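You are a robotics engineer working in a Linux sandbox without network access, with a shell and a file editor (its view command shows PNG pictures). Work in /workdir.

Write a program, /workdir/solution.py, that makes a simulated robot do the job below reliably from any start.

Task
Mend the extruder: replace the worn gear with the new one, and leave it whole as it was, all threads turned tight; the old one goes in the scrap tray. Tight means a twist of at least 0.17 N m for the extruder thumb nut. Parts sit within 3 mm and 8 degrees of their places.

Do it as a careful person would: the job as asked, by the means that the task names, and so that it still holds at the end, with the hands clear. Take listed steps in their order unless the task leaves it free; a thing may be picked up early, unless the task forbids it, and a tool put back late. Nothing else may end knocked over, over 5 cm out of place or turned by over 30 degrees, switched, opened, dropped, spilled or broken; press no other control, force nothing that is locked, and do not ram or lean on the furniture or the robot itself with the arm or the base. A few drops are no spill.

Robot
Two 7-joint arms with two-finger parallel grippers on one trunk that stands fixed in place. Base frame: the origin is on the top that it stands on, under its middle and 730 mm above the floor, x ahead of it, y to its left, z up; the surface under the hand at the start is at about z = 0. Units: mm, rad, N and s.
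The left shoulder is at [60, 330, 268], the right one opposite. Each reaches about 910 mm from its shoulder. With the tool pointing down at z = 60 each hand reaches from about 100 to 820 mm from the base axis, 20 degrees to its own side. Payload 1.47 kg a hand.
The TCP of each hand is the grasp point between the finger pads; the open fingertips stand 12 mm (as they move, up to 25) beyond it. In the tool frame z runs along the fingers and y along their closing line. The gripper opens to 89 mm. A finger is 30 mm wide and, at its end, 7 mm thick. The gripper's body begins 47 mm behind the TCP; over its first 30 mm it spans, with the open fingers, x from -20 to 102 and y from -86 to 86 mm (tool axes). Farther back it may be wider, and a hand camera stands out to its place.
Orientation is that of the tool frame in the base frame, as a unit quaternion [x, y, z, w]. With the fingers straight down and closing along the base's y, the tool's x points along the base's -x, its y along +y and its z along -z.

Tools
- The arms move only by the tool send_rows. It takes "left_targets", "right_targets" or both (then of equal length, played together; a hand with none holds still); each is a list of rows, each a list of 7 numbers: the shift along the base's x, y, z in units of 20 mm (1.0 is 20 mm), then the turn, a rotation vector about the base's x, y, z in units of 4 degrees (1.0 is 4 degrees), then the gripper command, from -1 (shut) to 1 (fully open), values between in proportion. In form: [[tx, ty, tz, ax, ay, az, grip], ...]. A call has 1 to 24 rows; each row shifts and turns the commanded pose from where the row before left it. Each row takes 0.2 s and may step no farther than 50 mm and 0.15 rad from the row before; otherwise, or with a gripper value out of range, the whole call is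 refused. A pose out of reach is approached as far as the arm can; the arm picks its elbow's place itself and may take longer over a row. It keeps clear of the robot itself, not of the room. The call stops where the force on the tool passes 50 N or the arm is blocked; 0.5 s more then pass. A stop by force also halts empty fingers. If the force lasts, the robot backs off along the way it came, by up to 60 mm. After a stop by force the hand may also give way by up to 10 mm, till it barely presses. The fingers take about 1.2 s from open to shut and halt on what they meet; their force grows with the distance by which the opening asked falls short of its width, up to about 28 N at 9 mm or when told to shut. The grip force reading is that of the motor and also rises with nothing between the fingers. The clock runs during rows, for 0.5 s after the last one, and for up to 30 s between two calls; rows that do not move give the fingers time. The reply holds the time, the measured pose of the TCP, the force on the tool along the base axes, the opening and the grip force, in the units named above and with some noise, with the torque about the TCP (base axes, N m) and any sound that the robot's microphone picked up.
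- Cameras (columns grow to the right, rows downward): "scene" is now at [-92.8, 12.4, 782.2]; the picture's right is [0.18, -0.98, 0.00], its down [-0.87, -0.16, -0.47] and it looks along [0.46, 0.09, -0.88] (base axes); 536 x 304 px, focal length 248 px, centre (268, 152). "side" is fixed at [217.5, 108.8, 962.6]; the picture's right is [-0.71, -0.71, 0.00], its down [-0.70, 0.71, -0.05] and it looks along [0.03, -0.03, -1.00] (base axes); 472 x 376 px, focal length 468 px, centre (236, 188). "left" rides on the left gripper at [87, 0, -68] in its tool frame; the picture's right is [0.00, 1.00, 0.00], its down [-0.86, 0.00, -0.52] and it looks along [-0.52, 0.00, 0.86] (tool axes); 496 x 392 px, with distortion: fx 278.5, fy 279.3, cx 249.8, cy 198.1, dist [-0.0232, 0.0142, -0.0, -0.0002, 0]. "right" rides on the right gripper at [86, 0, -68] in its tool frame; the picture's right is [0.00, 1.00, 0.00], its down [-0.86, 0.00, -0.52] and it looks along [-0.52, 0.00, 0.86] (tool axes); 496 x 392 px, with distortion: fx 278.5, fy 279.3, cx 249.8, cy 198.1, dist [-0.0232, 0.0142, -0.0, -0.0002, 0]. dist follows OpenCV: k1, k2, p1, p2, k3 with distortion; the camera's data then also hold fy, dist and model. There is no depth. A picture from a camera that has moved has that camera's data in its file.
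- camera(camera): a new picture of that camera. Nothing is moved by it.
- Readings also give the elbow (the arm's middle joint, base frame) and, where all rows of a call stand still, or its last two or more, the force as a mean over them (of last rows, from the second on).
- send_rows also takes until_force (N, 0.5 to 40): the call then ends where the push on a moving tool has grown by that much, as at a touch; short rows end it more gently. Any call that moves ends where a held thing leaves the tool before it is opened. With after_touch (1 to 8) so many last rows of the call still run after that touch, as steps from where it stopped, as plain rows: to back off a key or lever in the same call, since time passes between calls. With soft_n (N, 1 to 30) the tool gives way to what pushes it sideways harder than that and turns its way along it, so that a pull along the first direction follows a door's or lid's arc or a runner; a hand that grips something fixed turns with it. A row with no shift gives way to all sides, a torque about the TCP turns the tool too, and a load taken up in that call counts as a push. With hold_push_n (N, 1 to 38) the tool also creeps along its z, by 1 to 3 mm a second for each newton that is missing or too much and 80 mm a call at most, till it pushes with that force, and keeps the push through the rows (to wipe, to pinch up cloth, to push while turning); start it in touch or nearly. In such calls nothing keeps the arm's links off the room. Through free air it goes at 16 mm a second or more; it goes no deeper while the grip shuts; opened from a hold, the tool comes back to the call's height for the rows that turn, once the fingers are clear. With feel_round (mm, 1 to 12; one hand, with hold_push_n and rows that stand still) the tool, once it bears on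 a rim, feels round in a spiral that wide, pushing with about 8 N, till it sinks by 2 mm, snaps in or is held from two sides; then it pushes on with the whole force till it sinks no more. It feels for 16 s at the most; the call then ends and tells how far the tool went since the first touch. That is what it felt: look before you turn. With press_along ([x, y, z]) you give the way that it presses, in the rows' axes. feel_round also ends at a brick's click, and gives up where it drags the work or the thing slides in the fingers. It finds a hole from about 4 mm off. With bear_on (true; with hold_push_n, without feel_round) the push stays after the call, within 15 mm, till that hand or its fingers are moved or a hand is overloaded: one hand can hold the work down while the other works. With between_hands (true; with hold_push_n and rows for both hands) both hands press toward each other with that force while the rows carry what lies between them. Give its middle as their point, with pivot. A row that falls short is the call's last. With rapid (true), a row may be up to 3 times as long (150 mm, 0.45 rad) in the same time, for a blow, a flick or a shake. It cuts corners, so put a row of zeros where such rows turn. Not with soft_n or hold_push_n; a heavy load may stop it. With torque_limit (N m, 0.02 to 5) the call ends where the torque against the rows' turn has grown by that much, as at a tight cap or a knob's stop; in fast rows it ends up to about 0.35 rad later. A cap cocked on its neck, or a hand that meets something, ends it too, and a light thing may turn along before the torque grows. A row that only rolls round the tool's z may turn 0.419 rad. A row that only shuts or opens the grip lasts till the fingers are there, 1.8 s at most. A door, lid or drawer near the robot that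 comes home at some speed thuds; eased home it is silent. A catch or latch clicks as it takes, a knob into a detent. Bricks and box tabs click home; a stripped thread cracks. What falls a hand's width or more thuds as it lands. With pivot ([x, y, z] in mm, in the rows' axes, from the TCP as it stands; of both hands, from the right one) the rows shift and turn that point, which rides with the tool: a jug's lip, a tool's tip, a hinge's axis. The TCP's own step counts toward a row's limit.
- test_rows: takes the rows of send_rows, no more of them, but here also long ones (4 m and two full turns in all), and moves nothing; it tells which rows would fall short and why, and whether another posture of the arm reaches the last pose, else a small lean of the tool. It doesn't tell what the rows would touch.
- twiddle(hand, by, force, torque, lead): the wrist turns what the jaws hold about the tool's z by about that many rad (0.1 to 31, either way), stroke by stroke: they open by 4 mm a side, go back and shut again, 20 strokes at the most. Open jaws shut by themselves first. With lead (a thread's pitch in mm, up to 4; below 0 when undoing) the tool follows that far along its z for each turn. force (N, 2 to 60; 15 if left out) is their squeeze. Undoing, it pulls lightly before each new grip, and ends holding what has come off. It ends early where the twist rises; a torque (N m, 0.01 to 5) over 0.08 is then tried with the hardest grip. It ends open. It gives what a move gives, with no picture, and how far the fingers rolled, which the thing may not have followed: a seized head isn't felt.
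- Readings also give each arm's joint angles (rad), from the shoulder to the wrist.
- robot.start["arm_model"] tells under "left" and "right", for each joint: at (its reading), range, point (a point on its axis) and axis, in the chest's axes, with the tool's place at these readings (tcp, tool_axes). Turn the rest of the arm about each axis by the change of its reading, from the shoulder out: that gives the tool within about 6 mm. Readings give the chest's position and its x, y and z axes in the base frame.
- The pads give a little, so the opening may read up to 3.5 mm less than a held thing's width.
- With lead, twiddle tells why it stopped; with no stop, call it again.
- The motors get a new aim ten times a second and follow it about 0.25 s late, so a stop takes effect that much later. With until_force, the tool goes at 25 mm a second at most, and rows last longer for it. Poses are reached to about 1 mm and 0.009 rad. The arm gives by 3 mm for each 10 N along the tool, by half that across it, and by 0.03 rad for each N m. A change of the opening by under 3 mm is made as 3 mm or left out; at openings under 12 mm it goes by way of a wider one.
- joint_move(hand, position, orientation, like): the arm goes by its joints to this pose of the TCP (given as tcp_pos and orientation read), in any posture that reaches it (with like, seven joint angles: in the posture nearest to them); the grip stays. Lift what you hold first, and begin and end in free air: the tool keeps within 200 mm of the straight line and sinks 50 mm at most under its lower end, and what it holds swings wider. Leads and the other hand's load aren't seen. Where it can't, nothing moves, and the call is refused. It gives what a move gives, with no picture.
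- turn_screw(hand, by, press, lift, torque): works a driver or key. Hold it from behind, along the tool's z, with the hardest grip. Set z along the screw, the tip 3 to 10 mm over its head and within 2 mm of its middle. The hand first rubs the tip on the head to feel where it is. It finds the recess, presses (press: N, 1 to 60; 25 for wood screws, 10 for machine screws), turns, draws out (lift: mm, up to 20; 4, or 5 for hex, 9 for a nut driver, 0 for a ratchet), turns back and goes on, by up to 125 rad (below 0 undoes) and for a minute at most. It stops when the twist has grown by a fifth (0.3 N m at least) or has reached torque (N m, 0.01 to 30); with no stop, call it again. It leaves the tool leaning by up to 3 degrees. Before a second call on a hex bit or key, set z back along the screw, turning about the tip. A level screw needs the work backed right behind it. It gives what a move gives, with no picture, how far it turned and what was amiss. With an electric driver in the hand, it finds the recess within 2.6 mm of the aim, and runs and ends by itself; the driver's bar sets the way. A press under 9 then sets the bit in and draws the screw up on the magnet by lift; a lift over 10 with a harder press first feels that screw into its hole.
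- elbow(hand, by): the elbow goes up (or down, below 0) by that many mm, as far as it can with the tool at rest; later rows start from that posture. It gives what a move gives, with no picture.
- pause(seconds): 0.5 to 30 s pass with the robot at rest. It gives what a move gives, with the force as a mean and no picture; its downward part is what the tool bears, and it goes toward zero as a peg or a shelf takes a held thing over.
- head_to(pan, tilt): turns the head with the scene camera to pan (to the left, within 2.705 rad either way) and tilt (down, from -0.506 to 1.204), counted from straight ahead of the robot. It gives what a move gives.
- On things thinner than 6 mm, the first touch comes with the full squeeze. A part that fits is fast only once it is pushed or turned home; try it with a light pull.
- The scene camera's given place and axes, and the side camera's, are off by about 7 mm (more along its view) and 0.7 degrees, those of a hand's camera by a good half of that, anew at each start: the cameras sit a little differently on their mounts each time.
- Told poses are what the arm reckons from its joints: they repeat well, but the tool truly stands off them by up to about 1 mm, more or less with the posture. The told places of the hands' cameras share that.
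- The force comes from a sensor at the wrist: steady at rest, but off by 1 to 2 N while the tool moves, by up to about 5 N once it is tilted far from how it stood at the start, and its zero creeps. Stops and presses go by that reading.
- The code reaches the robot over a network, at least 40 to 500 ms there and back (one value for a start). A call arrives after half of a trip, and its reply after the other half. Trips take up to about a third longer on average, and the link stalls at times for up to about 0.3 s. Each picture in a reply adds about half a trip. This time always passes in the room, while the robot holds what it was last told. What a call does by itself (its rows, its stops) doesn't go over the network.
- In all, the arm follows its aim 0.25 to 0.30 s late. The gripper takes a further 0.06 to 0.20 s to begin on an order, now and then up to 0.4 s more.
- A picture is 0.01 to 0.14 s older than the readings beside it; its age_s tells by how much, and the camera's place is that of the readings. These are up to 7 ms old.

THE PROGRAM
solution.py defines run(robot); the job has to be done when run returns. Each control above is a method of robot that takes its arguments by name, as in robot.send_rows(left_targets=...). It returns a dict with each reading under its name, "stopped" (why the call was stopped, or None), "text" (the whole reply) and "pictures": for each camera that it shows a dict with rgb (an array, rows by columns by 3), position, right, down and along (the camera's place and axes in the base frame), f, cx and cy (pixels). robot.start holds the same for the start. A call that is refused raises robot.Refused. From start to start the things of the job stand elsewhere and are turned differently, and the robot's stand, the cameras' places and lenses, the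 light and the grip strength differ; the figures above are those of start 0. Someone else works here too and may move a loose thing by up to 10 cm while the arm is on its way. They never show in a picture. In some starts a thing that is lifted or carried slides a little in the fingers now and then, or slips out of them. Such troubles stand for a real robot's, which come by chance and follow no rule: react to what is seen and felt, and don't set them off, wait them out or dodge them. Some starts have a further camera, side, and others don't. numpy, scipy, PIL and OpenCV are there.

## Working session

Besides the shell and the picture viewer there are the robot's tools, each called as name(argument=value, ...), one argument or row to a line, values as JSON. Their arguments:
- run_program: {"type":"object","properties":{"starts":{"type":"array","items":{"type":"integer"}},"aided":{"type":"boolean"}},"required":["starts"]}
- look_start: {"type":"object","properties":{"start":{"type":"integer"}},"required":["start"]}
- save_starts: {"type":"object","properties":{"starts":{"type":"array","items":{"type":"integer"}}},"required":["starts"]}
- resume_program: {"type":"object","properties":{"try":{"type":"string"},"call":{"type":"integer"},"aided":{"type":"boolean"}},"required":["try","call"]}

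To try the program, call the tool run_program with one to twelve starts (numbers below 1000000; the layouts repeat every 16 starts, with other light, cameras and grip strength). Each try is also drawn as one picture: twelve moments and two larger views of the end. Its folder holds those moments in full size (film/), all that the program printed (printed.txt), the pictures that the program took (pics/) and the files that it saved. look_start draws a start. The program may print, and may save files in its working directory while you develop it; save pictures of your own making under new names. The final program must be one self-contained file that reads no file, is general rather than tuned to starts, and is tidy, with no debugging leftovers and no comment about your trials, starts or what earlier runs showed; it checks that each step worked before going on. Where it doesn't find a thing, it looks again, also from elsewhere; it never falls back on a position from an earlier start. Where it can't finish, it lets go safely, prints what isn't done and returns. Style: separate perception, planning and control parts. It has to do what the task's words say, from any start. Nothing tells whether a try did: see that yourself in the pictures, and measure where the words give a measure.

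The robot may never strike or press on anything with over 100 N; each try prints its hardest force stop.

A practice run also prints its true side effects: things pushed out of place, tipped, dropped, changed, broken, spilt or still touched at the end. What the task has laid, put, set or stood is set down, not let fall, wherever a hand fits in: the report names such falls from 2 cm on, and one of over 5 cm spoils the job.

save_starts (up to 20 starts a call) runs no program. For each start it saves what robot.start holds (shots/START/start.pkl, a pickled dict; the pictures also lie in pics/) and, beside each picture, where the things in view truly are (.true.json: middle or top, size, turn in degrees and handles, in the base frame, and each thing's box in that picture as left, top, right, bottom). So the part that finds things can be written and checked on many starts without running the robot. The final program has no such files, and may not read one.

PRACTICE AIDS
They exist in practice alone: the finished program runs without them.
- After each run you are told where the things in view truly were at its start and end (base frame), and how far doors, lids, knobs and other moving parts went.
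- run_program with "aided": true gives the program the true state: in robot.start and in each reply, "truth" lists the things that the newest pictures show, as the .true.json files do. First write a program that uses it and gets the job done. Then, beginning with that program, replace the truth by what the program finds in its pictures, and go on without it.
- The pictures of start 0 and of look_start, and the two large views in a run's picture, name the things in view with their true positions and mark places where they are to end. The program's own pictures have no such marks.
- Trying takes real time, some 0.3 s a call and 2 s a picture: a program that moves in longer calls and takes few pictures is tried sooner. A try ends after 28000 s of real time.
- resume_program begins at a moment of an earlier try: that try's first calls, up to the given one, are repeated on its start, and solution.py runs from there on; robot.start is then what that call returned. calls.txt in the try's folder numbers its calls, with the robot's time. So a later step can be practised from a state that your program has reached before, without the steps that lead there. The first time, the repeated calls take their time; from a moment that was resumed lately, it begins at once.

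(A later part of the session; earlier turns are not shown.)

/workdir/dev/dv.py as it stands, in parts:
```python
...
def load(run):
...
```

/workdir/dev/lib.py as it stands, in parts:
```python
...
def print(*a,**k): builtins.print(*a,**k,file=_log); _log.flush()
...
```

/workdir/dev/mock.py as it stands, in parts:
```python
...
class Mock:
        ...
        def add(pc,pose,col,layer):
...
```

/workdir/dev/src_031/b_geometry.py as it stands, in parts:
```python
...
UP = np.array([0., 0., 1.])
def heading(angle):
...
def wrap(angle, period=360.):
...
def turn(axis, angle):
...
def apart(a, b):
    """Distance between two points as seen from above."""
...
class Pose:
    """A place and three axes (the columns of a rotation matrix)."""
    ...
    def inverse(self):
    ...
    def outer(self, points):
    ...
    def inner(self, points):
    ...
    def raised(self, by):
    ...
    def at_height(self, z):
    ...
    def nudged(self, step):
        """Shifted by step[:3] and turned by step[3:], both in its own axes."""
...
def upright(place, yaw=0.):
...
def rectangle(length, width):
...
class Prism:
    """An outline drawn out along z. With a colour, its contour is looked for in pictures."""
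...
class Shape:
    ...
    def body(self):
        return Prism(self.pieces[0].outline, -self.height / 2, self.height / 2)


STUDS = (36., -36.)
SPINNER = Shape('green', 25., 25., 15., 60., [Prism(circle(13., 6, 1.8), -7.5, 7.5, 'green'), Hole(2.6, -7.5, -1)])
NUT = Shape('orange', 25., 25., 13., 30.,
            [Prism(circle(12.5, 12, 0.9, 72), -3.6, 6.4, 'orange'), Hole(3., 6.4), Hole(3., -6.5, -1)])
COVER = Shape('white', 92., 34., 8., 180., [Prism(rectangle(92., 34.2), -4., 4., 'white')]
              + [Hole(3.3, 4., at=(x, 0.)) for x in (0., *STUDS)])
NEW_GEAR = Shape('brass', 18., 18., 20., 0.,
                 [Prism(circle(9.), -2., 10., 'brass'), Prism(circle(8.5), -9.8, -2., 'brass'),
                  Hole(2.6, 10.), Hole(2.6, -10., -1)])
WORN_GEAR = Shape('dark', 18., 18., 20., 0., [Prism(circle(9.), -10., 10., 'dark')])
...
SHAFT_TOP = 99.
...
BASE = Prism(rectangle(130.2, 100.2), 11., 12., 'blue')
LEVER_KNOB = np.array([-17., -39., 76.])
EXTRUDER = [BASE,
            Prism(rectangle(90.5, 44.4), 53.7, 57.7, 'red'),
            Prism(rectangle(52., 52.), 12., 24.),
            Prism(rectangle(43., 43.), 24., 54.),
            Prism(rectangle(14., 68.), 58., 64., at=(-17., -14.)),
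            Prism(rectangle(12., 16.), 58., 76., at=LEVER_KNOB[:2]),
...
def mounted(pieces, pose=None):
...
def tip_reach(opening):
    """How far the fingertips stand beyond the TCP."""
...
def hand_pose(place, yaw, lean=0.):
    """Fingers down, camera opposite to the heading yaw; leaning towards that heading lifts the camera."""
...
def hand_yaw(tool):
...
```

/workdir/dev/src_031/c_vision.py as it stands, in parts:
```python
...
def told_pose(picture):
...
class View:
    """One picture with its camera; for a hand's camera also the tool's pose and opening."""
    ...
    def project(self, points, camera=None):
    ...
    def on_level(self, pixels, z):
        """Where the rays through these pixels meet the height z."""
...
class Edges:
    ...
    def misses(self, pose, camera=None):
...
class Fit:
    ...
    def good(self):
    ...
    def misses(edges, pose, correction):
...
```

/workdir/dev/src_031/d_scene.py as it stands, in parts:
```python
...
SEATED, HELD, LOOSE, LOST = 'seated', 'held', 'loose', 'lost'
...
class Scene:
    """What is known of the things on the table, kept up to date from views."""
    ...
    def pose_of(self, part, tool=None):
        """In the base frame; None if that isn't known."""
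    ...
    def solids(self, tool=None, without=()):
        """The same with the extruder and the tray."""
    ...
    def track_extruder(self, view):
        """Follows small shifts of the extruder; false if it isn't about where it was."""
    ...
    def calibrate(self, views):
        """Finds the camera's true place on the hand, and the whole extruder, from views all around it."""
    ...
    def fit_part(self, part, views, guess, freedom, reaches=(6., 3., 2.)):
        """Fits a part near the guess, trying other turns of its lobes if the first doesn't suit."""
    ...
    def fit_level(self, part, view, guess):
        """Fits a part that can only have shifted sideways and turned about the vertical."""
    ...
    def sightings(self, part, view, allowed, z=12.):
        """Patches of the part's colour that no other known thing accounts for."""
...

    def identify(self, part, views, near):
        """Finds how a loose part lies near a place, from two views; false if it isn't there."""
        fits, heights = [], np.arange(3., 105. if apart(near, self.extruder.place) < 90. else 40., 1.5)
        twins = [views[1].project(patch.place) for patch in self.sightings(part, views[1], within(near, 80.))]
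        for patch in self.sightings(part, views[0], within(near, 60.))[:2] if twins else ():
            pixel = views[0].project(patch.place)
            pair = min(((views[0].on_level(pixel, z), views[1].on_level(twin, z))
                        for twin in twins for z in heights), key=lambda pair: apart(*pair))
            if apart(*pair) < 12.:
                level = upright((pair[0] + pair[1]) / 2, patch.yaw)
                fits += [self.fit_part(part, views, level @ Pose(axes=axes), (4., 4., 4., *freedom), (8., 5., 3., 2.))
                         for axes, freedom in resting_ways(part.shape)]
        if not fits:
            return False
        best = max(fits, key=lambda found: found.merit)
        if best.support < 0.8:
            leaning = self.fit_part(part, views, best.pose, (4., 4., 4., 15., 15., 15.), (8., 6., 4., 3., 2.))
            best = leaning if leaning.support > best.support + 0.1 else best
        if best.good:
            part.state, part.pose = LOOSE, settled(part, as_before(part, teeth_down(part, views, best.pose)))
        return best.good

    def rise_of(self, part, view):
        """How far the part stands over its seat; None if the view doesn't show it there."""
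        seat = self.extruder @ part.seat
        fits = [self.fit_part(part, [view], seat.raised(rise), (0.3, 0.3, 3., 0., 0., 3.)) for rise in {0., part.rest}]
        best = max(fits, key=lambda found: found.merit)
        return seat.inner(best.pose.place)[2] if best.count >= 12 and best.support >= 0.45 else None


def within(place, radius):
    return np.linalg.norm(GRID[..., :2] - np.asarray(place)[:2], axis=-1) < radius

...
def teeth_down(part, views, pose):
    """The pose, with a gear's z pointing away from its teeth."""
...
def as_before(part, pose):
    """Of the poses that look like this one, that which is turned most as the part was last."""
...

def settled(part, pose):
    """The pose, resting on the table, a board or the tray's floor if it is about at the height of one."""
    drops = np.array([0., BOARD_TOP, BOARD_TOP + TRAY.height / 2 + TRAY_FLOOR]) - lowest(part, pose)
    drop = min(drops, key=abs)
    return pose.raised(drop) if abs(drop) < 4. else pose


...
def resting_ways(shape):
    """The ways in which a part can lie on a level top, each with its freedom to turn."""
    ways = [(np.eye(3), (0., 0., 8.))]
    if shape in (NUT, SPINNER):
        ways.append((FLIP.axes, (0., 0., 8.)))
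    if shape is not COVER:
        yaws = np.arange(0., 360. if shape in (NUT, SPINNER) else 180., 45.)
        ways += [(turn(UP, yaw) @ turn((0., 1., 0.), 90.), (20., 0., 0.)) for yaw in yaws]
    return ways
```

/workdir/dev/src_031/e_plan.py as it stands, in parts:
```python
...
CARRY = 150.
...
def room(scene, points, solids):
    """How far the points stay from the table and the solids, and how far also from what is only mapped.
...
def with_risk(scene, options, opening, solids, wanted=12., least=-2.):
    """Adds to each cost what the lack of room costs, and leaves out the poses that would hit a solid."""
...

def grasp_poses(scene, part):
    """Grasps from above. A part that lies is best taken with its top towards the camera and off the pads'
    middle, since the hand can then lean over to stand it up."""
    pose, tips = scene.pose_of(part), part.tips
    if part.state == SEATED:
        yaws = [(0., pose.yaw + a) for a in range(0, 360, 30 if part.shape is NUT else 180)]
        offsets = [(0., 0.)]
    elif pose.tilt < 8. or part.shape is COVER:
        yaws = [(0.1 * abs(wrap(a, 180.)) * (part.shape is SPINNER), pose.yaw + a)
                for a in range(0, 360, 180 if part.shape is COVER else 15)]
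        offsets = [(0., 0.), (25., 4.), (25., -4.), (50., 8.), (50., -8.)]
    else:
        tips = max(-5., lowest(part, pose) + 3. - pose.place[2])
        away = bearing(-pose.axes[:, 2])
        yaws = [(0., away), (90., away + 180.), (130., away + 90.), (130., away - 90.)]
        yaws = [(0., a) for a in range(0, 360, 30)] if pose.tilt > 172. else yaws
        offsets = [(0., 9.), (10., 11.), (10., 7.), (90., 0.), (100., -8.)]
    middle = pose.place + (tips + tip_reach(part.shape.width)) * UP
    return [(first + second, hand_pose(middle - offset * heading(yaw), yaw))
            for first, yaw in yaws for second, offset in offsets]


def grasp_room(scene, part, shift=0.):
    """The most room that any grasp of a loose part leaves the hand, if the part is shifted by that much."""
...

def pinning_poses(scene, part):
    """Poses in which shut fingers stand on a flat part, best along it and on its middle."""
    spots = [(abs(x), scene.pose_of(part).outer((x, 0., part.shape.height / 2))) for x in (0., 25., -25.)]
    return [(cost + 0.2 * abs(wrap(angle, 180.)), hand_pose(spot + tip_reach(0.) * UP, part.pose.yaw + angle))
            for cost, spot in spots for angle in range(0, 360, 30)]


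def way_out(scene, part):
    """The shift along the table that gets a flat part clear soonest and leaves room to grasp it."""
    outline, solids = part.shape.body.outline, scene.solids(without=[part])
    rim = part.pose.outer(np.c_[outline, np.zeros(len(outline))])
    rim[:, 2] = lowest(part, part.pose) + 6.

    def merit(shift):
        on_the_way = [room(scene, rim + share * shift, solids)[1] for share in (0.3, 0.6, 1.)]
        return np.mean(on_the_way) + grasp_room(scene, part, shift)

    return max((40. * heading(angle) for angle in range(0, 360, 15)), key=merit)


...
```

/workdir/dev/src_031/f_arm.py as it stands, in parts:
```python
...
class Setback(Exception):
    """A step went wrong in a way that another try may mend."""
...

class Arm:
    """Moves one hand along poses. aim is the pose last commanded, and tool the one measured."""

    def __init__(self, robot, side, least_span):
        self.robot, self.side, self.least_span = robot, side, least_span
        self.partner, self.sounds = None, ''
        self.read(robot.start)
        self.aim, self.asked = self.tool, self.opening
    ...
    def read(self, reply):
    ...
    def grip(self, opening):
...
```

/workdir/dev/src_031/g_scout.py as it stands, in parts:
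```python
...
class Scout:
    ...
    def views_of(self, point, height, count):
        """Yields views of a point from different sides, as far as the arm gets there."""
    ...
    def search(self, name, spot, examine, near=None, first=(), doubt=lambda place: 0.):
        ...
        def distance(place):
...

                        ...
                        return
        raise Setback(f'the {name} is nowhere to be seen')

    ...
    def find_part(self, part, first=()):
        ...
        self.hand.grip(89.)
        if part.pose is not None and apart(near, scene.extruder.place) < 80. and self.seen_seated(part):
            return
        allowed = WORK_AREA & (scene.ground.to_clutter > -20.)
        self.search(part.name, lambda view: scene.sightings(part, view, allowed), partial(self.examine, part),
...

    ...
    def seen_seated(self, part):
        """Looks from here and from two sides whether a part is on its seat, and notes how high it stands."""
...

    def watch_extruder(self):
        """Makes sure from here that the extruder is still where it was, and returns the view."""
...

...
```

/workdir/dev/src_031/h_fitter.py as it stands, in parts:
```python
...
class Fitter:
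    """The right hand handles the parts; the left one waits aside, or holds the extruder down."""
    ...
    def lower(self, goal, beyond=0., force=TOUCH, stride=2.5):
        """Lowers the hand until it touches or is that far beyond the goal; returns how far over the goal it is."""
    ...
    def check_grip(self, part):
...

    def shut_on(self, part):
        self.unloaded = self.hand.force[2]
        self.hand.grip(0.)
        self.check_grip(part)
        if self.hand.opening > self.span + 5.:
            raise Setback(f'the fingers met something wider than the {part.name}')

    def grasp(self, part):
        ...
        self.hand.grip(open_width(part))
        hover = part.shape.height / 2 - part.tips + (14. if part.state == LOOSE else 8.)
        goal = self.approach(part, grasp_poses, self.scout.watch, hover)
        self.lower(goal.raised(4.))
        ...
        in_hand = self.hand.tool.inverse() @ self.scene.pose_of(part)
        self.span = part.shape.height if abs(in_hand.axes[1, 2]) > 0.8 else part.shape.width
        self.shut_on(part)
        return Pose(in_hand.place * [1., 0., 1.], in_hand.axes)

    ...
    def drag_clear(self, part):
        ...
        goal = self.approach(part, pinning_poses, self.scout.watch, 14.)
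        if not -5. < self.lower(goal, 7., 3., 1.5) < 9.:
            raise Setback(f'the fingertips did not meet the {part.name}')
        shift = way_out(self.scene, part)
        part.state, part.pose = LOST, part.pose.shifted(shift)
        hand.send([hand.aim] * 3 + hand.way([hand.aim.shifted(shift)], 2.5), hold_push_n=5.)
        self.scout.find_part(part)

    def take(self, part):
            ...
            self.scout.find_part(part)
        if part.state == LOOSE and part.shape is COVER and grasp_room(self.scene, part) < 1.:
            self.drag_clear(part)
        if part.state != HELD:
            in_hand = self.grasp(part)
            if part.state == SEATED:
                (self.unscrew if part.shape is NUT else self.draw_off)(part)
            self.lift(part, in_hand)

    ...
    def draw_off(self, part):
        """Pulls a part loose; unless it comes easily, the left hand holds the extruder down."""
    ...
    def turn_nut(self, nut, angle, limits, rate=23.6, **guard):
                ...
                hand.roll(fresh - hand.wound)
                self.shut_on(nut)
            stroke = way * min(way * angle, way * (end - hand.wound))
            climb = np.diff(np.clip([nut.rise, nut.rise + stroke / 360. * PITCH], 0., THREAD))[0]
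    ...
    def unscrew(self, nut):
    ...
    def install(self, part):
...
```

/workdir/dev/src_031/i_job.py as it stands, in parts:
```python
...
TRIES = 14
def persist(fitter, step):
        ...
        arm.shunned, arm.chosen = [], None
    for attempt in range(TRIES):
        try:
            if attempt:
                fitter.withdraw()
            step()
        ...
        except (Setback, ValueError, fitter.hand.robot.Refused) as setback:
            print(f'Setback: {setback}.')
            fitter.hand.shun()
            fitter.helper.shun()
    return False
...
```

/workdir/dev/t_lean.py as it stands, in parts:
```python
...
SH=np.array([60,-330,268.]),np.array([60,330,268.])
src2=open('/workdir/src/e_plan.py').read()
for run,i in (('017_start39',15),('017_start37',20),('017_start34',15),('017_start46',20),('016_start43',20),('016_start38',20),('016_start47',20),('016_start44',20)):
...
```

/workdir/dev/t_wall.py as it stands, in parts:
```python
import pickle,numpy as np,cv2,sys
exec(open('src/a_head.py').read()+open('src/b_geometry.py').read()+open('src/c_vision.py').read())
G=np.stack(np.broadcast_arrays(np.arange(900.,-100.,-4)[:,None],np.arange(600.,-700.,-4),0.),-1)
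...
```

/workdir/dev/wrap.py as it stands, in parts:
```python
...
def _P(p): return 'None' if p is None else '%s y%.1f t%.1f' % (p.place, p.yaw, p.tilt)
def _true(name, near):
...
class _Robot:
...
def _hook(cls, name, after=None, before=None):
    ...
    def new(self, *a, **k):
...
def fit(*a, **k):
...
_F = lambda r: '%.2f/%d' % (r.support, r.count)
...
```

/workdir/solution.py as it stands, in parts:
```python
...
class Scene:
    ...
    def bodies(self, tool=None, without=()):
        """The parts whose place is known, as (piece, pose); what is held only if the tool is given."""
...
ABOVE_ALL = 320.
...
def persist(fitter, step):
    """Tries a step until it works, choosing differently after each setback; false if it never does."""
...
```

View /workdir/m.png

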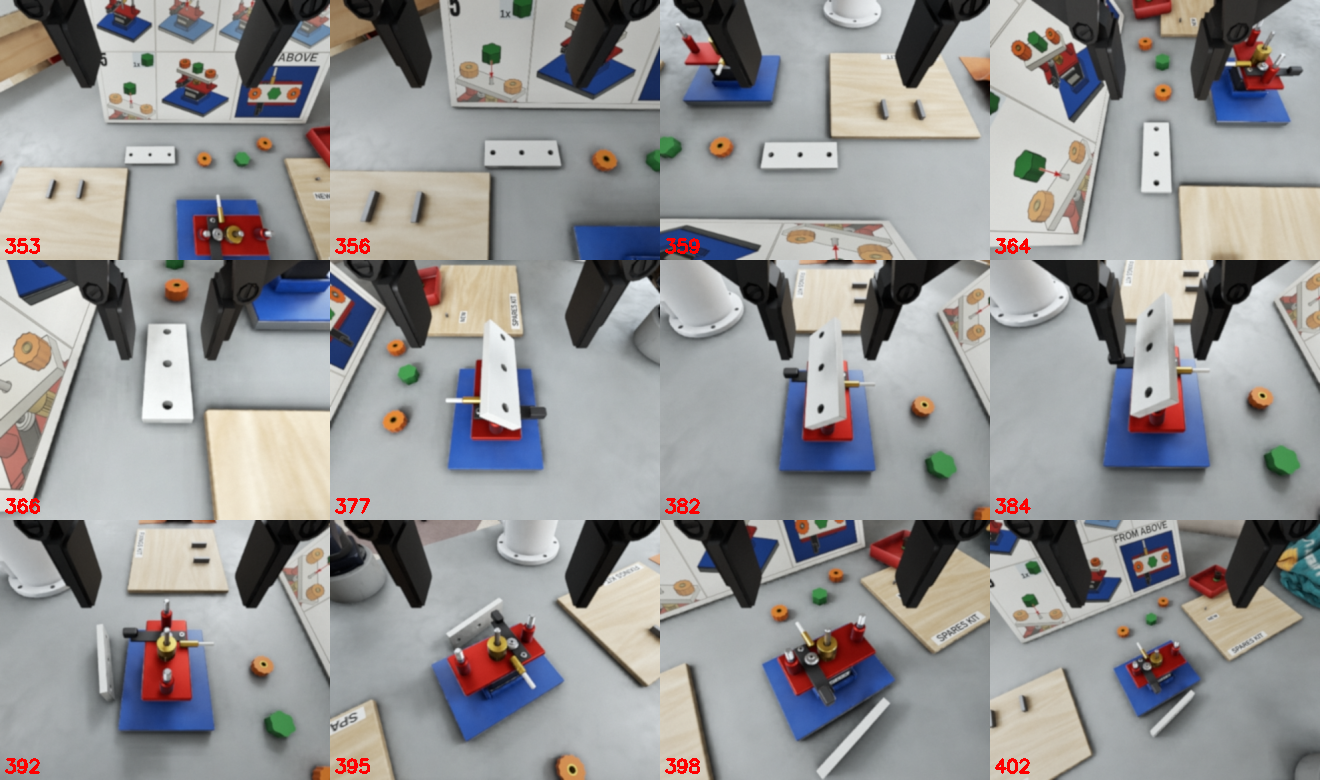

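```bash
cd /workdir; for n in "cover" "thumb nut" "spinner" "new gear"; do echo "$n: $(cat runs/0{17,26}_*/log.txt | grep -E "rise $n" | grep -v None | grep -o -E '[01]\.[0-9]+/[0-9]+' | sort | sed -n '1,5p' | tr '\n' ' ')"; done
cat > dev/t_172.py <<'E'
exec(open('/workdir/dev/dv.py').read())
import json
RUN='runs/031_start172'
def pic(n):
    p=json.load(open(f'{RUN}/pics/{n:03d}_right.json')); p['rgb']=cv2.imread(f'{RUN}/pics/{n:03d}_right.png')[...,::-1].copy(); return p
M=told_pose(dict(position=[86,0,-68],right=[0,1,0],down=[-0.857,0,-0.515],along=[-0.515,0,0.857]))
def V(n,w=89.,c=None):
    p=pic(n); return View(p,told_pose(p)@M.inverse(),w,c)
NS=sorted(int(f.split('/')[-1].split('_')[0]) for f in glob.glob(RUN+'/pics/*_right.png'))
cal=[n for n in NS[:14] if 215<pic(n)['position'][2]<245][:4]
sc=Scene(); sc.extruder=upright((279,127,0),-90); print(cal,sc.calibrate([V(n) for n in cal]),sc.extruder.place,sc.extruder.yaw,sc.correction.place,Rotation.from_matrix(sc.correction.axes).as_rotvec(degrees=True))
for p in sc.parts: p.state=LOST
sc.new.state=SEATED; C=sc.correction; c=sc.cover
def F(r): return '%.2f/%d %s t%.0f y%.0f'%(r.support,r.count,r.pose.place.round(1),r.pose.tilt,r.pose.yaw)
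if __name__=='__main__':
  for n,w in ((377,89.),(382,46.),(392,89.)):
    v=V(n,w,C); sc.track_extruder(v); print(n,sc.rise_of(c,v),F(sc.fit_part(c,[v],sc.extruder@c.seat,(0.3,0.3,3.,0.,0.,3.))))
  for n,w in ((377,89.),(382,46.),(392,89.),(395,89.),(398,89.),(402,89.),(405,89.),(412,89.),(415,89.)):
    print(n,[(q.place[:2].round(),round(q.yaw)) for q in sc.sightings(c,V(n,w,C),within((250,130),150.))])
E
python3 dev/t_172.py; sed -n '/^def scan/,/^def /p' src/c_vision.py; sed -n '/^def fit/,/^def /p' src/c_vision.py; sed -n '/^class Fit/,/^def /p' src/c_vision.py | head -24
```

```text
cover: 0.96/108 1.00/108 1.00/108 1.00/108 1.00/108 
thumb nut: 0.95/84 0.95/84 0.96/84 0.98/84 0.98/84 
spinner: 1.00/66 1.00/66 1.00/66 1.00/66 1.00/66 
new gear: 0.72/40 0.78/40 0.78/40 0.78/49 0.80/40 
[22, 25, 29, 33] True [276.77 126.86  -0.03] -90.11678905509092 [ 3.12 -2.82 -4.69] [0.12 0.07 0.03]
377 2.1231834122654054 0.47/108 [276.  127.1  86.1] t0 y-89
382 3.3660981590162478 0.48/109 [275.9 126.8  87.3] t0 y-90
392 None 0.17/109 [276.3 126.8  87.5] t0 y-90
377 [(array([272.,   6.]), 114), (array([264.,  36.]), 102), (array([286., 118.]), 156), (array([256., 104.]), 72)]
382 [(array([268., 152.]), 90), (array([266., 214.]), 90), (array([268., 248.]), 60), (array([268., 120.]), 90)]
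392 [(array([328., 236.]), 0), (array([346., 210.]), 90), (array([296., 236.]), 0)]
395 [(array([174., 140.]), 102)]
398 [(array([272., 248.]), 0), (array([304., 248.]), 0), (array([202., 134.]), 120), (array([230., 226.]), 60)]
402 [(array([206., 134.]), 90)]
405 []
412 [(array([360., 102.]), 90)]
415 []
def scan(view, colour, z, length, width, allowed=True, solids=(), most=3):
    """The places at height z that look most like a patch of that colour and size, best first."""
    likeness = ramp(view.score(colour), *PATCH_LEVELS[colour])
    plan, seen = view.plan(likeness * (view.score('red') < 0.25) if colour == 'dark' else likeness, z, solids)
    plan = np.where(seen, plan, np.median(plan[seen]) if seen.any() else 0.).astype(np.float32)
    rim = 0.15 * width + 6.
    size = int((np.hypot(length, width) / 2 + rim) / CELL) + 2
    steps = np.arange(-size, size + 1) * CELL
    offsets = np.stack(np.broadcast_arrays(steps[:, None], steps, 0.), -1)
    yaws = np.arange(0., 180., 6.) if length > width else [0.]
    scores = []
    for yaw in yaws:
        beyond = (np.abs(offsets @ turn(UP, yaw))[..., :2] - [length / 2, width / 2]).max(-1)
        inside, around = beyond < 0, (beyond >= 0) & (beyond < rim)
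        scores.append(cv2.filter2D(plan, -1, (inside / inside.sum() - around / around.sum()).astype(np.float32)))
    best, which = np.max(scores, 0) * allowed, np.argmax(scores, 0)
    found = []
    while len(found) < most and best.max() > 0.17:
        cell = np.unravel_index(best.argmax(), best.shape)
        found.append(upright(GRID[cell] + z * UP, yaws[which[cell]]))
        best[np.linalg.norm(GRID - GRID[cell], axis=-1) < 0.9 * width] = 0.
    return found


def teeth_side(views, pose):
def fit(views, model, pose, freedom, reaches=(6., 3., 2.), others=(), camera_freedom=(0.,) * 6):
    """Moves the model until its contour lies on the pictures' edges.

    freedom is how far the pose may be off, along and about its own axes; camera_freedom is the same
    for the camera on its mount. The support is the share of the contour that the pictures bear out.
    """
    spread = np.array([*freedom, *camera_freedom], float)
    free = spread > 0
    start, mount = pose, views[0].told.inverse() @ views[0].camera
    correction, values = mount, np.zeros(free.sum())

    def unpack(values):
        step = np.zeros(12)
        step[free] = values * spread[free]
        return start.nudged(step[:6]), mount.nudged(step[6:])

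    def misses(edges, pose, correction):
        return np.concatenate([e.misses(pose, e.view.told @ correction) for e in edges])

    def cost(values, edges, weights):
        return np.r_[weights * np.nan_to_num(misses(edges, *unpack(values))), 2. * values]

    for reach in reaches:
        edges = [trace(view, model, pose, reach, others) for view in views]
        for _ in range(3 if free.any() else 0):
            weights = np.nan_to_num(1. / np.hypot(1., misses(edges, pose, correction) / (0.25 * reach)))
            here = cost(values, edges, weights)
            slopes = np.array([cost(values + d, edges, weights) - here for d in 0.01 * np.eye(len(values))]) / 0.01
            values = values - np.linalg.solve(slopes @ slopes.T, slopes @ here)
            pose, correction = unpack(values)
        for view in views:
            view.camera = view.told @ correction
    off = np.abs(misses(edges, pose, correction))
    return Fit(pose, float((off < 1.2).sum() / max(len(off), 1)), len(off), correction)


def scan(view, colour, z, length, width, allowed=True, solids=(), most=3):
class Fit:
    pose: Pose
    support: float
    count: int
    correction: Pose = None

    @property
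    def good(self):
        return self.count >= 12 and self.support >= 0.6

    @property
    def merit(self):
        return self.count * (2 * self.support - 1)


def fit(views, model, pose, freedom, reaches=(6., 3., 2.), others=(), camera_freedom=(0.,) * 6):
```

```bash
cd /workdir; python3 - <<'E'
p='src/d_scene.py'; s=open(p).read()
a=s.index('    def identify('); b=s.index('    def rise_of(')
s=s[:a]+'''    def identify(self, part, views, near):
        """Finds how a loose part lies near a place, from two views; false if it isn't there."""
        guesses, heights = [], np.arange(3., 105. if apart(near, self.extruder.place) < 90. else 40., 1.5)
        twins = [views[1].project(patch.place) for patch in self.sightings(part, views[1], within(near, 80.))]
        for patch in self.sightings(part, views[0], within(near, 60.))[:2] if twins else ():
            pixel = views[0].project(patch.place)
            pair = min(((views[0].on_level(pixel, z), views[1].on_level(twin, z))
                        for twin in twins for z in heights), key=lambda pair: apart(*pair))
            if apart(*pair) < 12.:
                guesses.append(upright((pair[0] + pair[1]) / 2, patch.yaw))
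        return self.fit_loose(part, views, guesses)

    def find_perched(self, part, views):
        """Finds how a part lies on top of the studs; false if it isn't there."""
        perch = (self.extruder @ part.seat).at_height(SHAFT_TOP + part.shape.height)
        return self.fit_loose(part, views, [perch @ Pose((0., y, 0.)) for y in (0., 8., -8.)])

    def fit_loose(self, part, views, guesses):
        """Fits a part at the guessed places in every way that it may rest; true if the best fit is good."""
        fits = [self.fit_part(part, views, guess @ Pose(axes=axes), (4., 4., 4., *freedom), (8., 5., 3., 2.))
                for guess in guesses for axes, freedom in resting_ways(part.shape)]
        if not fits:
            return False
        best = max(fits, key=lambda found: found.merit)
        if best.support < 0.8:
            leaning = self.fit_part(part, views, best.pose, (4., 4., 4., 15., 15., 15.), (8., 6., 4., 3., 2.))
            best = leaning if leaning.support > best.support + 0.1 else best
        if best.good:
            part.state, part.pose = LOOSE, settled(part, as_before(part, teeth_down(part, views, best.pose)))
        return best.good

'''+s[b:]
s=s.replace('''        return seat.inner(best.pose.place)[2] if best.count >= 12 and best.support >= 0.45 else None''',
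'''        least = 0.45 if part.shape in (NEW_GEAR, WORN_GEAR) else 0.65
        return seat.inner(best.pose.place)[2] if best.count >= 12 and best.support >= least else None''')
s=s.replace('''    """The ways in which a part can lie on a level top, each with its freedom to turn."""''','''    """The ways in which a part can lie, each with its freedom to turn."""''')
s=s.replace('''    if shape is not COVER:
        yaws =''','''    if shape is COVER:
        ways += [(turn((1., 0., 0.), roll), (15., 8., 8.)) for roll in (45., -45.)]
        ways += [(turn((1., 0., 0.), roll), (0., 8., 0.)) for roll in (90., -90.)]
    else:
        yaws =''')
open(p,'w').write(s)
E
cat > dev/t_172b.py <<'E'
__name__='x'; exec(open('/workdir/dev/t_172.py').read())
_fp=Scene.fit_part; L=[]
def fp(s,*a,**k):
    r=_fp(s,*a,**k); L.append(r); return r
Scene.fit_part=fp
def best(): 
    r=sorted(L,key=lambda r:-r.merit)[:2]; L.clear(); return ' | '.join(map(F,r))
t=time.time(); c.state=LOST; print('perched',sc.find_perched(c,[V(377,89.,C),V(382,46.,C)]),best(),'%.1fs'%(time.time()-t)); PER=c.pose
for n,w in ((377,89.),(382,46.),(384,46.)): print(n,F(sc.fit_level(c,V(n,w,C),PER))); L.clear()
c.state=LOST; print('none',sc.find_perched(c,[V(395,89.,C),V(398,89.,C)]),best())
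close=[]
for n in NS:
    if n>390:
        v=told_pose(pic(n))@M.inverse()
        if v.place[2]<160 and apart(v.place,(203,140))<45: close.append((n,round(hand_yaw(v)),v.place[:2].round()))
print([(n,y) for n,y,_ in close][:40])
for (a,ya,pa),(b,yb,pb) in list(zip(close,close[1:])):
    if b-a<12 and a<1000:
        c.state=LOST; vs=[V(a,89.,C),V(b,89.,C)]; near=np.array([*pa,12.])
        print(a,b,ya,yb,[len(sc.sightings(c,v,within(near,60.))) for v in vs],sc.identify(c,vs,near),best())
E
python3 dev/t_172b.py
```

```text
[22, 25, 29, 33] True [276.77 126.86  -0.03] -90.11678905509092 [ 3.12 -2.82 -4.69] [0.12 0.07 0.03]
perched True 0.92/368 [273.4 127.5  98.5] t45 y-90 | 0.37/179 [282.8 126.7 102. ] t90 y-91 1.0s
377 1.00/112 [273.4 127.8  98.5] t45 y-90
382 0.86/112 [273.4 127.3  98.5] t45 y-90
384 0.76/112 [273.4 127.5  98.5] t45 y-90
none False 0.25/286 [278.9 126.7 108.3] t36 y-91 | 0.25/295 [276.5 128.6 107.2] t90 y-90
[(497, -150), (503, 30), (508, -60), (855, -150), (860, 0), (867, -240), (870, -60), (990, -150), (995, 0), (1001, -240), (1004, -60), (1044, 0), (1049, -180), (1054, -120), (1138, -150), (1143, 0), (1149, -240), (1152, -60), (1663, -180), (1668, 0), (1673, -60), (1676, -240), (1802, -180), (1807, 0), (1813, -60), (1816, -240), (1896, -180), (1901, 0), (1908, -60)]
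497 503 -150 30 [1, 2] True 0.68/224 [203.5 129.5  16. ] t90 y103 | 0.68/224 [203.5 129.8  16.1] t90 y103
503 508 30 -60 [2, 1] True 0.94/224 [201.5 138.7  15.7] t90 y103 | 0.57/224 [206.9 139.1  14.5] t90 y95
855 860 -150 0 [1, 2] True 0.68/224 [203.6 129.4  16.7] t90 y103 | 0.68/224 [203.6 129.1  16.7] t90 y103
860 867 0 -240 [2, 0] False 
867 870 -240 -60 [0, 1] False 
990 995 -150 0 [1, 2] True 0.71/224 [203.6 129.   16.7] t90 y103 | 0.71/224 [203.6 128.9  16.6] t90 y103
995 1001 0 -240 [2, 0] False 
```

```bash
cd /workdir; grep -c "nowhere" runs/0{17,18,22,23,26,27,28}_*/printed.txt | grep -v ':0'; python3 - <<'E'
def sub(p,*pairs):
    s=open(p).read()
    for a,b in pairs:
        assert s.count(a)==1,(p,a)
        s=s.replace(a,b)
    open(p,'w').write(s)
sub('src/b_geometry.py',('''        return Prism(self.pieces[0].outline, -self.height / 2, self.height / 2)
''','''        return Prism(self.pieces[0].outline, -self.height / 2, self.height / 2)

    def girth(self, direction):
        """How thick it is at its middle, along a direction in its own axes."""
        return self.width * np.hypot(*direction[:2]) + self.height * abs(direction[2])
'''))
sub('src/d_scene.py',('''        fits = [self.fit_part(part, views, guess @ Pose(axes=axes), (4., 4., 4., *freedom), (8., 5., 3., 2.))
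                for guess in guesses for axes, freedom in resting_ways(part.shape)]
''','''        slides = (0., 10., -10.) if part.shape is COVER else (0.,)
        fits = [self.fit_part(part, views, guess @ Pose((x, 0., 0.), axes), (4., 4., 4., *freedom), (8., 5., 3., 2.))
                for guess in guesses for x in slides for axes, freedom in resting_ways(part.shape)]
'''),('''def settled(part, pose):''','''def on_edge(pose):
    """Whether a flat part stands on a long edge."""
    return abs(pose.axes[2, 1]) > 0.95


def settled(part, pose):'''))
sub('src/e_plan.py',('''        offsets = [(0., 0.), (25., 4.), (25., -4.), (50., 8.), (50., -8.)]
''','''        offsets = [(0., 0.), (25., 4.), (25., -4.), (50., 8.), (50., -8.)]
        tips = 1.8 - COVER.girth(pose.axes[2]) / 2 if part.shape is COVER else tips
'''),('''    spots = [(abs(x), scene.pose_of(part).outer((x, 0., part.shape.height / 2))) for x in (0., 25., -25.)]
    return [(cost + 0.2 * abs(wrap(angle, 180.)), hand_pose(spot + tip_reach(0.) * UP, part.pose.yaw + angle))
            for cost, spot in spots for angle in range(0, 360, 30)]
''','''    pose = scene.pose_of(part)
    over = pose.raised(part.shape.girth(pose.axes[2]) / 2 + tip_reach(0.))
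    return [(abs(x) + 0.2 * abs(wrap(angle, 180.)), hand_pose(over.outer((x, 0., 0.)), pose.yaw + angle))
            for x in (0., 25., -25.) for angle in range(0, 360, 30)]
'''),('''    """The shift along the table that gets a flat part clear soonest and leaves room to grasp it."""
''','''    """The shift that gets a flat part clear soonest and leaves room to grasp it; if on edge, it tips over."""
'''),('''    return max((40. * heading(angle) for angle in range(0, 360, 15)), key=merit)
''','''    angles = (90., -90.) if on_edge(part.pose) else range(0, 360, 15)
    return max((40. * heading(part.pose.yaw + angle) for angle in angles), key=merit)
'''))
sub('src/f_arm.py',('''class Arm:
''','''class NotFound(Setback):
    """A search of the whole table has come to nothing."""


class Arm:
'''))
sub('src/g_scout.py',("raise Setback(f'the {name} is nowhere to be seen')","raise NotFound(f'the {name} is nowhere to be seen')"),
('''        if part.pose is not None and apart(near, scene.extruder.place) < 80. and self.seen_seated(part):
            return
''','''        if part.pose is not None and apart(near, scene.extruder.place) < 80.:
            if self.seen_seated(part) or (part.shape is COVER and self.seen_perched(part)):
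                return
'''),('''    def watch_extruder(self):''','''    def seen_perched(self, part):
        """Looks from two sides whether a part has come to rest on top of the studs."""
        views = list(self.views_of(self.scene.extruder.outer(part.seat.place), CARRY, 2))
        return len(views) == 2 and self.scene.find_perched(part, views)

    def watch_extruder(self):'''))
sub('src/h_fitter.py',('''    def shut_on(self, part):
        self.unloaded = self.hand.force[2]
        self.hand.grip(0.)
        self.check_grip(part)
''','''    def shut(self):
        self.unloaded = self.hand.force[2]
        self.hand.grip(0.)

    def check_width(self, part):
        self.check_grip(part)
'''),('''        hover = part.shape.height / 2 - part.tips + (14. if part.state == LOOSE else 8.)
''','''        thickness = COVER.girth(self.scene.pose_of(part).axes[2]) if part.shape is COVER else 0.
        hover = max(part.shape.height / 2 - part.tips, thickness - 1.8) + (14. if part.state == LOOSE else 8.)
'''),('''        self.span = part.shape.height if abs(in_hand.axes[1, 2]) > 0.8 else part.shape.width
        self.shut_on(part)
''','''        self.shut()
        if part.shape is COVER and abs(self.hand.opening - COVER.height) < 4.:
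            in_hand = in_hand @ Pose(axes=turn((1., 0., 0.), roll_to_edge(in_hand)))
        self.span = part.shape.girth(in_hand.axes[1])
        self.check_width(part)
'''),('''                self.shut_on(nut)
''','''                self.shut()
                self.check_width(nut)
'''),('''        if not -5. < self.lower(goal, 7., 3., 1.5) < 9.:
            raise Setback(f'the fingertips did not meet the {part.name}')
''','''        if not -5. < self.lower(goal, 7., 3., 1.5) < 9.:
            part.state = LOST
            part.misses.append(part.pose.place)
            raise Setback(f'the fingertips did not meet the {part.name}')
'''),('''        if part.state == LOOSE and part.shape is COVER and grasp_room(self.scene, part) < 1.:
''','''        if part.state == LOOSE and part.shape is COVER and (on_edge(part.pose) or grasp_room(self.scene, part) < 1.):
'''))
sub('src/i_job.py',('''    for attempt in range(TRIES):
        try:
            if attempt:
''','''    tries = 0
    while tries < TRIES:
        try:
            if tries:
'''),('''            print(f'Setback: {setback}.')
''','''            print(f'Setback: {setback}.')
            tries += 4 if isinstance(setback, NotFound) else 1
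'''))
# simpler forms
sub('src/h_fitter.py',('''        thickness = COVER.girth(self.scene.pose_of(part).axes[2]) if part.shape is COVER else 0.
        hover = max(part.shape.height / 2 - part.tips, thickness - 1.8) + (14. if part.state == LOOSE else 8.)
''','''        depth = COVER.girth(self.scene.pose_of(part).axes[2]) if part.shape is COVER else part.shape.height
        hover = (depth - 1.8 if part.shape is COVER else depth / 2 - part.tips) + (14. if part.state == LOOSE else 8.)
'''),('''            in_hand = in_hand @ Pose(axes=turn((1., 0., 0.), roll_to_edge(in_hand)))
''','''            in_hand = turned_on_edge(in_hand)
'''))
sub('src/h_fitter.py',('''        depth = COVER.girth(self.scene.pose_of(part).axes[2]) if part.shape is COVER else part.shape.height
        hover = (depth - 1.8 if part.shape is COVER else depth / 2 - part.tips) + (14. if part.state == LOOSE else 8.)
''','''        hover = part.shape.height / 2 - part.tips + 2. * overhang(self.scene, part) + (8., 14.)[part.state == LOOSE]
'''))
sub('src/h_fitter.py',('''        hover = part.shape.height / 2 - part.tips + 2. * overhang(self.scene, part) + (8., 14.)[part.state == LOOSE]
''','''        hover = part.shape.height / 2 - part.tips + (14. + tilt_rise(part) if part.state == LOOSE else 8.)
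'''))
sub('src/e_plan.py',('''        tips = 1.8 - COVER.girth(pose.axes[2]) / 2 if part.shape is COVER else tips
''','''        tips -= tilt_rise(part) / 2
'''),('''def grasp_poses(scene, part):''','''def tilt_rise(part):
    """How much taller a loose cover is at its middle for lying tilted."""
    return COVER.girth(part.pose.axes[2]) - COVER.height if part.shape is COVER else 0.


def grasp_poses(scene, part):'''))
sub('src/d_scene.py',('''def settled(part, pose):''','''def turned_on_edge(in_hand):
    """How a tilted flat part sits once the fingers have turned it and hold it by its faces."""
    return max((in_hand.nudged([0., 0., 0., roll, 0., 0.]) for roll in range(-90, 91)),
               key=lambda pose: abs(pose.axes[1, 2]))


def settled(part, pose):'''))
E
cat >> dev/t_172b.py <<'E'
for pose in (PER,Pose((203,140,17),turn(UP,103)@turn((1,0,0),90)),upright((204,84,4),-92)):
    c.state,c.pose=LOOSE,pose; g=grasp_poses(sc,c)[0][1]; ih=g.inverse()@pose
    print(on_edge(pose),'room %.1f'%grasp_room(sc,c),g.place.round(1),'span %.1f %.1f'%(COVER.girth(ih.axes[1]),COVER.girth(turned_on_edge(ih).axes[1])),'rise %.1f'%tilt_rise(c),way_out(sc,c).round(),pinning_poses(sc,c)[0][1].place.round(1),len(with_risk(sc,pinning_poses(sc,c),0.,sc.solids(without=[c]))))
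E
python3 dev/t_172b.py | cut -c1-200 | grep -v '^\[('
```

```text
[22, 25, 29, 33] True [276.77 126.86  -0.03] -90.11678905509092 [ 3.12 -2.82 -4.69] [0.12 0.07 0.03]
perched True 0.92/368 [273.4 127.5  98.5] t45 y-90 | 0.41/175 [283.2 135.6  99.1] t90 y-90 2.7s
377 1.00/112 [273.4 127.8  98.5] t45 y-90
382 0.86/112 [273.4 127.3  98.5] t45 y-90
384 0.76/112 [273.4 127.5  98.5] t45 y-90
none False 0.29/272 [270.9 116.5 104.9] t86 y-91 | 0.28/270 [270.4 116.7 105.6] t90 y-91
497 503 -150 30 [1, 2] True 0.92/296 [201.2 139.1  16. ] t90 y103 | 0.93/224 [201.2 139.2  16. ] t90 y103
503 508 30 -60 [2, 1] True 0.94/224 [201.5 138.7  15.7] t90 y103 | 0.57/224 [206.9 139.1  14.5] t90 y95
855 860 -150 0 [1, 2] True 0.93/296 [201.2 139.1  16.7] t90 y103 | 0.94/224 [201.3 139.1  16.7] t90 y103
860 867 0 -240 [2, 0] False 
867 870 -240 -60 [0, 1] False 
990 995 -150 0 [1, 2] True 0.91/296 [201.2 139.   16.6] t90 y103 | 0.93/224 [201.2 139.1  16.7] t90 y103
995 1001 0 -240 [2, 0] False 
False room 10.6 [273.4 127.5 110.1] span 29.7 8.1 rise 21.7 [  0. -40.   0.] [273.4 127.5 138. ] 36
True room -4.3 [203.  140.   26.5] span 8.0 8.0 rise 26.0 [-39.  -9.   0.] [203.  140.   58.6] 36
False room -4.4 [204.   84.   26.5] span 34.0 8.0 rise -0.0 [-40.   1.   0.] [204.   84.   32.6] 32
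```

```bash
cd /workdir; python3 - <<'E'
def sub(p,*pairs):
    s=open(p).read()
    for a,b in pairs:
        assert s.count(a)==1,(p,a)
        s=s.replace(a,b)
    open(p,'w').write(s)
sub('src/h_fitter.py',('''            if part.state == SEATED:
                (self.unscrew if part.shape is NUT else self.draw_off)(part)
''','''            if part.state == SEATED and part.shape is NUT:
                self.unscrew(part)
            elif self.scene.pose_of(part).place[2] > EXTRUDER[1].bottom:
                self.draw_off(part)
'''),('''        if part.shape is COVER and abs(self.hand.opening - COVER.height) < 4.:
''','''        if part.state == LOOSE and tilt_rise(part) > 8. and abs(self.hand.opening - COVER.height) < 1.5:
'''),("EXTRUDER[1].bottom","BRACKET.bottom"))
sub('src/b_geometry.py',('''EXTRUDER = [BASE,
            Prism(rectangle(90.5, 44.4), 53.7, 57.7, 'red'),
''','''EXTRUDER = [BASE, BRACKET,
'''),('''LEVER_KNOB =''','''BRACKET = Prism(rectangle(90.5, 44.4), 53.7, 57.7, 'red')
LEVER_KNOB ='''))
E
sed -n '/def shut(self)/,/def set_down/p' src/h_fitter.py
cat > dev/t_perch.py <<'E'
# ---- dev only: resume from 031_start172 call 332 (perched) or 346 (on edge)
def _job(robot):
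    fitter = Fitter(robot); sc = fitter.scene
    fitter.hand.asked = 89.
    sc.extruder = upright((278., 127., 0.), -90.); sc.tray = upright((425, -126, 20), 97.)
    sc.new.state = SEATED
    sc.worn.state, sc.worn.pose = LOOSE, upright((431, -143, 19))
    for p, at in ((sc.spinner, (401, 69, 7.5)), (sc.nuts[0], (432, 19, 6.5)), (sc.nuts[1], (400, 139, 6.5))): p.state, p.pose = LOOSE, upright(at)
    c = sc.cover
    c.state, c.pose = LOOSE, (Pose((274, 127, 98), turn(UP, -90) @ turn((1, 0, 0), 45)) if robot.start['time'] < 590 else Pose((203, 140, 17), turn(UP, 103) @ turn((1, 0, 0), 90)))
    close = list(fitter.scout.views_of(sc.extruder.place + 70. * UP, 165., 4))
    rough = fit(close, mounted([BASE]), sc.extruder, (3., 3., 0., 0., 0., 2.), (20., 12., 6.), sc.bodies() + mounted(EXTRUDER[1:], sc.extruder), (6., 6., 6., 0., 0., 0.))
    found = fit(close, mounted(EXTRUDER), rough.pose, (8., 8., 0.5, 0.2, 0.2, 4.), (8., 5., 3., 2., 2.), sc.bodies(), (4., 4., 6., 0.5, 0.5, 0.5))
    sc.extruder, sc.correction = found.pose, found.correction; print('cal', _F(found), _P(sc.extruder), sc.correction.place)
    for v in fitter.scout.views_of(sc.extruder.place, ABOVE_ALL, 2): sc.ground.add(v, sc.solids())
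    c.state, c.pose = LOST, upright((278, 127, 128), -90.)
    print('cover', persist(fitter, lambda: fitter.install(c)))
_run = _job
TRIES = 6
_hook(Fitter, 'drag_clear', before=lambda s, p: print('drag', _P(p.pose), _true(p.name, p.pose.place)))
_hook(Fitter, 'grasp', lambda s, r, p: print('grasped w%.1f span %.1f' % (s.hand.opening, s.span)))
_hook(Scene, 'fit_loose', lambda s, r, p, *a: r and print('found', _P(p.pose), _true(p.name, p.pose.place)))
_hook(Fitter, 'park', lambda s, r, p: print('parked', p.name, _P(p.pose), _true(p.name, p.pose.place)))
E
./build.sh dev/wrap.py; (timeout 500 python3 dev/mock.py lying=1 pull=20 drop=11 2>&1 | grep -v tight | tail -5 | cut -c1-250); ./build.sh dev/wrap.py dev/t_perch.py
```

```text
    def shut(self):
        self.unloaded = self.hand.force[2]
        self.hand.grip(0.)

    def check_width(self, part):
        self.check_grip(part)
        if self.hand.opening > self.span + 5.:
            raise Setback(f'the fingers met something wider than the {part.name}')

    def grasp(self, part):
        """Shuts the fingers on a part where it sits or lies, and returns its pose in the tool's frame."""
        self.hand.grip(open_width(part))
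        hover = part.shape.height / 2 - part.tips + (14. + tilt_rise(part) if part.state == LOOSE else 8.)
        goal = self.approach(part, grasp_poses, self.scout.watch, hover)
        self.lower(goal.raised(4.))
        if self.lower(goal) > 3.:
            raise Setback(f'the fingers met something beside the {part.name}')
        in_hand = self.hand.tool.inverse() @ self.scene.pose_of(part)
        self.shut()
        if part.state == LOOSE and tilt_rise(part) > 8. and abs(self.hand.opening - COVER.height) < 1.5:
            in_hand = turned_on_edge(in_hand)
        self.span = part.shape.girth(in_hand.axes[1])
        self.check_width(part)
        return Pose(in_hand.place * [1., 0., 1.], in_hand.axes)

    def lift(self, part, in_hand):
        part.state, part.pose, part.outline = HELD, in_hand, None
        self.scene.fit_held(part, self.scout.look())
        self.hand.go(overhead(self.hand.aim), stride=12.)
        self.check_grip(part)

    def drag_clear(self, part):
        """Draws a flat part out into the open, with the shut fingertips pressed on top of it."""
        hand = self.hand
        hand.grip(0.)
        goal = self.approach(part, pinning_poses, self.scout.watch, 14.)
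        if not -5. < self.lower(goal, 7., 3., 1.5) < 9.:
            part.state = LOST
            part.misses.append(part.pose.place)
            raise Setback(f'the fingertips did not meet the {part.name}')
        shift = way_out(self.scene, part)
        part.state, part.pose = LOST, part.pose.shifted(shift)
        hand.send([hand.aim] * 3 + hand.way([hand.aim.shifted(shift)], 2.5), hold_push_n=5.)
        self.scout.find_part(part)

    def take(self, part):
        """Gets a part into the hand, from wherever it is."""
        if part.state == LOST:
            self.scout.find_part(part)
        if part.state == LOOSE and part.shape is COVER and (on_edge(part.pose) or grasp_room(self.scene, part) < 1.):
            self.drag_clear(part)
        if part.state != HELD:
            in_hand = self.grasp(part)
            if part.state == SEATED and part.shape is NUT:
                self.unscrew(part)
            elif self.scene.pose_of(part).place[2] > BRACKET.bottom:
                self.draw_off(part)
            self.lift(part, in_hand)

    def set_down(self, part, goal):
2099 lines
584 Setback: the right hand was stopped on its way (the held thing left the tool).
618 The extruder is mended.
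cpu 22 calls 499 pics 85
[('spinner', 'seated', 0), ('thumb nut 1', 'seated', np.float64(-0.01)), ('thumb nut 2', 'seated', np.float64(-0.01)), ('cover', 'seated', 0.0), ('worn gear', 'loose', 0.0), ('new gear', 'seated', 0.0)] 618.3000000000026
2124 lines
```

```bash
cd /workdir; python3 - <<'E'
def sub(p,*pairs):
    s=open(p).read()
    for a,b in pairs:
        assert s.count(a)==1,(p,a)
        s=s.replace(a,b)
    open(p,'w').write(s)
sub('src/h_fitter.py',("        if part.state == LOOSE and part.shape is COVER and (on_edge(part.pose) or grasp_room(self.scene, part) < 1.):\n","        if needs_dragging(self.scene, part):\n"))
sub('src/e_plan.py',('''def pinning_poses(''','''def needs_dragging(scene, part):
    """Whether a part is the cover, and has come to stand on edge or to lie where the fingers have no room."""
    down = part.shape is COVER and part.state == LOOSE and part.pose.place[2] < BRACKET.bottom
    return down and (on_edge(part.pose) or grasp_room(scene, part) < 1.)


def pinning_poses('''))
E
./build.sh dev/wrap.py dev/t_perch.py
```

```text
2130 lines
```

resume_program(
  try="031_start172",
  call=332,
  aided=true,
)

```text
start 172: the program ran to its end; ended at 961 s after 229 calls; force stops 0; side effects: ex cover is still touched; picture: runs/032_start172/film.png
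truly, at the start (base frame, mm): extruder motor middle [279.0, 127.0, 50.0], turned -90.0 degrees; new gear middle [203.0, 1.0, 10.0], turned 116.0 degrees; extruder cover middle [279.0, 127.0, 84.0], turned -90.0 degrees; extruder thumb nut middle [279.0, 163.0, 94.0], turned -90.0 degrees; extruder thumb nut middle [279.0, 91.0, 94.0], turned -90.0 degrees; shaft spinner middle [279.0, 127.0, 98.0], turned -90.0 degrees; scrap top [421.0, -125.0, 11.0], turned 101.0 degrees; extruder leaflet middle [579.0, 127.0, 133.0], turned -90.0 degrees; scrap tray middle [422.0, -125.0, 17.0], turned 101.0 degrees; spares kit board middle [318.0, -123.0, 9.0], turned -90.0 degrees; fixings kit board middle [298.0, 378.0, 10.0], turned -90.0 degrees; teal t-shirt middle [317.0, -378.0, 42.0], its own corners (two of the hem, then the upper outer ends) [[222.0, -388.0, 2.0], [338.0, -365.0, 1.0], [222.0, -452.0, 10.0], [240.0, -314.0, 3.0]], the middle of its top edge [401.0, -430.0, 10.0], 11% lying open
truly, at the end (base frame, mm): extruder motor middle [278.0, 127.0, 50.0], turned -90.0 degrees; new gear middle [278.0, 127.0, 68.0], turned 85.0 degrees; extruder cover middle [278.0, 127.0, 84.0], turned -90.0 degrees; extruder thumb nut middle [432.0, 19.0, 7.0], turned 18.0 degrees; extruder thumb nut middle [400.0, 139.0, 7.0], turned 168.0 degrees; shaft spinner middle [401.0, 69.0, 8.0], turned -90.0 degrees; scrap top [424.0, -126.0, 10.0], turned 97.0 degrees; fixings kit board middle [298.0, 378.0, 10.0], turned -90.0 degrees; spares kit board middle [318.0, -123.0, 9.0], turned -90.0 degrees; extruder leaflet middle [579.0, 127.0, 133.0], turned -90.0 degrees; scrap tray middle [425.0, -126.0, 17.0], turned 97.0 degrees; orange cloth middle [299.0, 609.0, 13.0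], its own corners [[205.0, 715.0, 1.0], [213.0, 515.0, 1.0], [399.0, 520.0, 1.0], [372.0, 700.0, 8.0]], 40% lying open
597 cal 0.99/681 [277.8 127.   -0. ] y-89.9 t0.0 [ 5.  -2.9 -4.6]
627 Setback: the cover is not between the fingers.
647 found [272.3 129.2  96.3] y-89.7 t74.9 TRUE [273. 129.  97.] y-90 t75
675 grasped w16.1 span 16.6
730 Setback: the cover does not come off.
739 Setback: the cover was not where it had been.
772 found [199.5 132.6   5.4] y-103.4 t4.5 
772 drag [199.5 132.6   5.4] y-103.4 t4.5 
784 Setback: the cover was not where it had been.
823 found [199.  132.7   4. ] y-103.2 t0.0 
823 drag [199.  132.7   4. ] y-103.2 t0.0 
874 found [160.  120.6   5.1] y-103.0 t3.5 
894 grasped w33.9 span 34.4
897 Setback: the right hand was stopped on its way (stopped in row 6 (right hand): the held thing left the tool; the commanded pose is now the measured one).
916 found [164.8 120.7   5.3] y-104.3 t4.1 
936 grasped w33.9 span 34.5
960 Setback: the cover does not go down on its seat.
960 cover False
cpu 44 calls 229 pics 51
```

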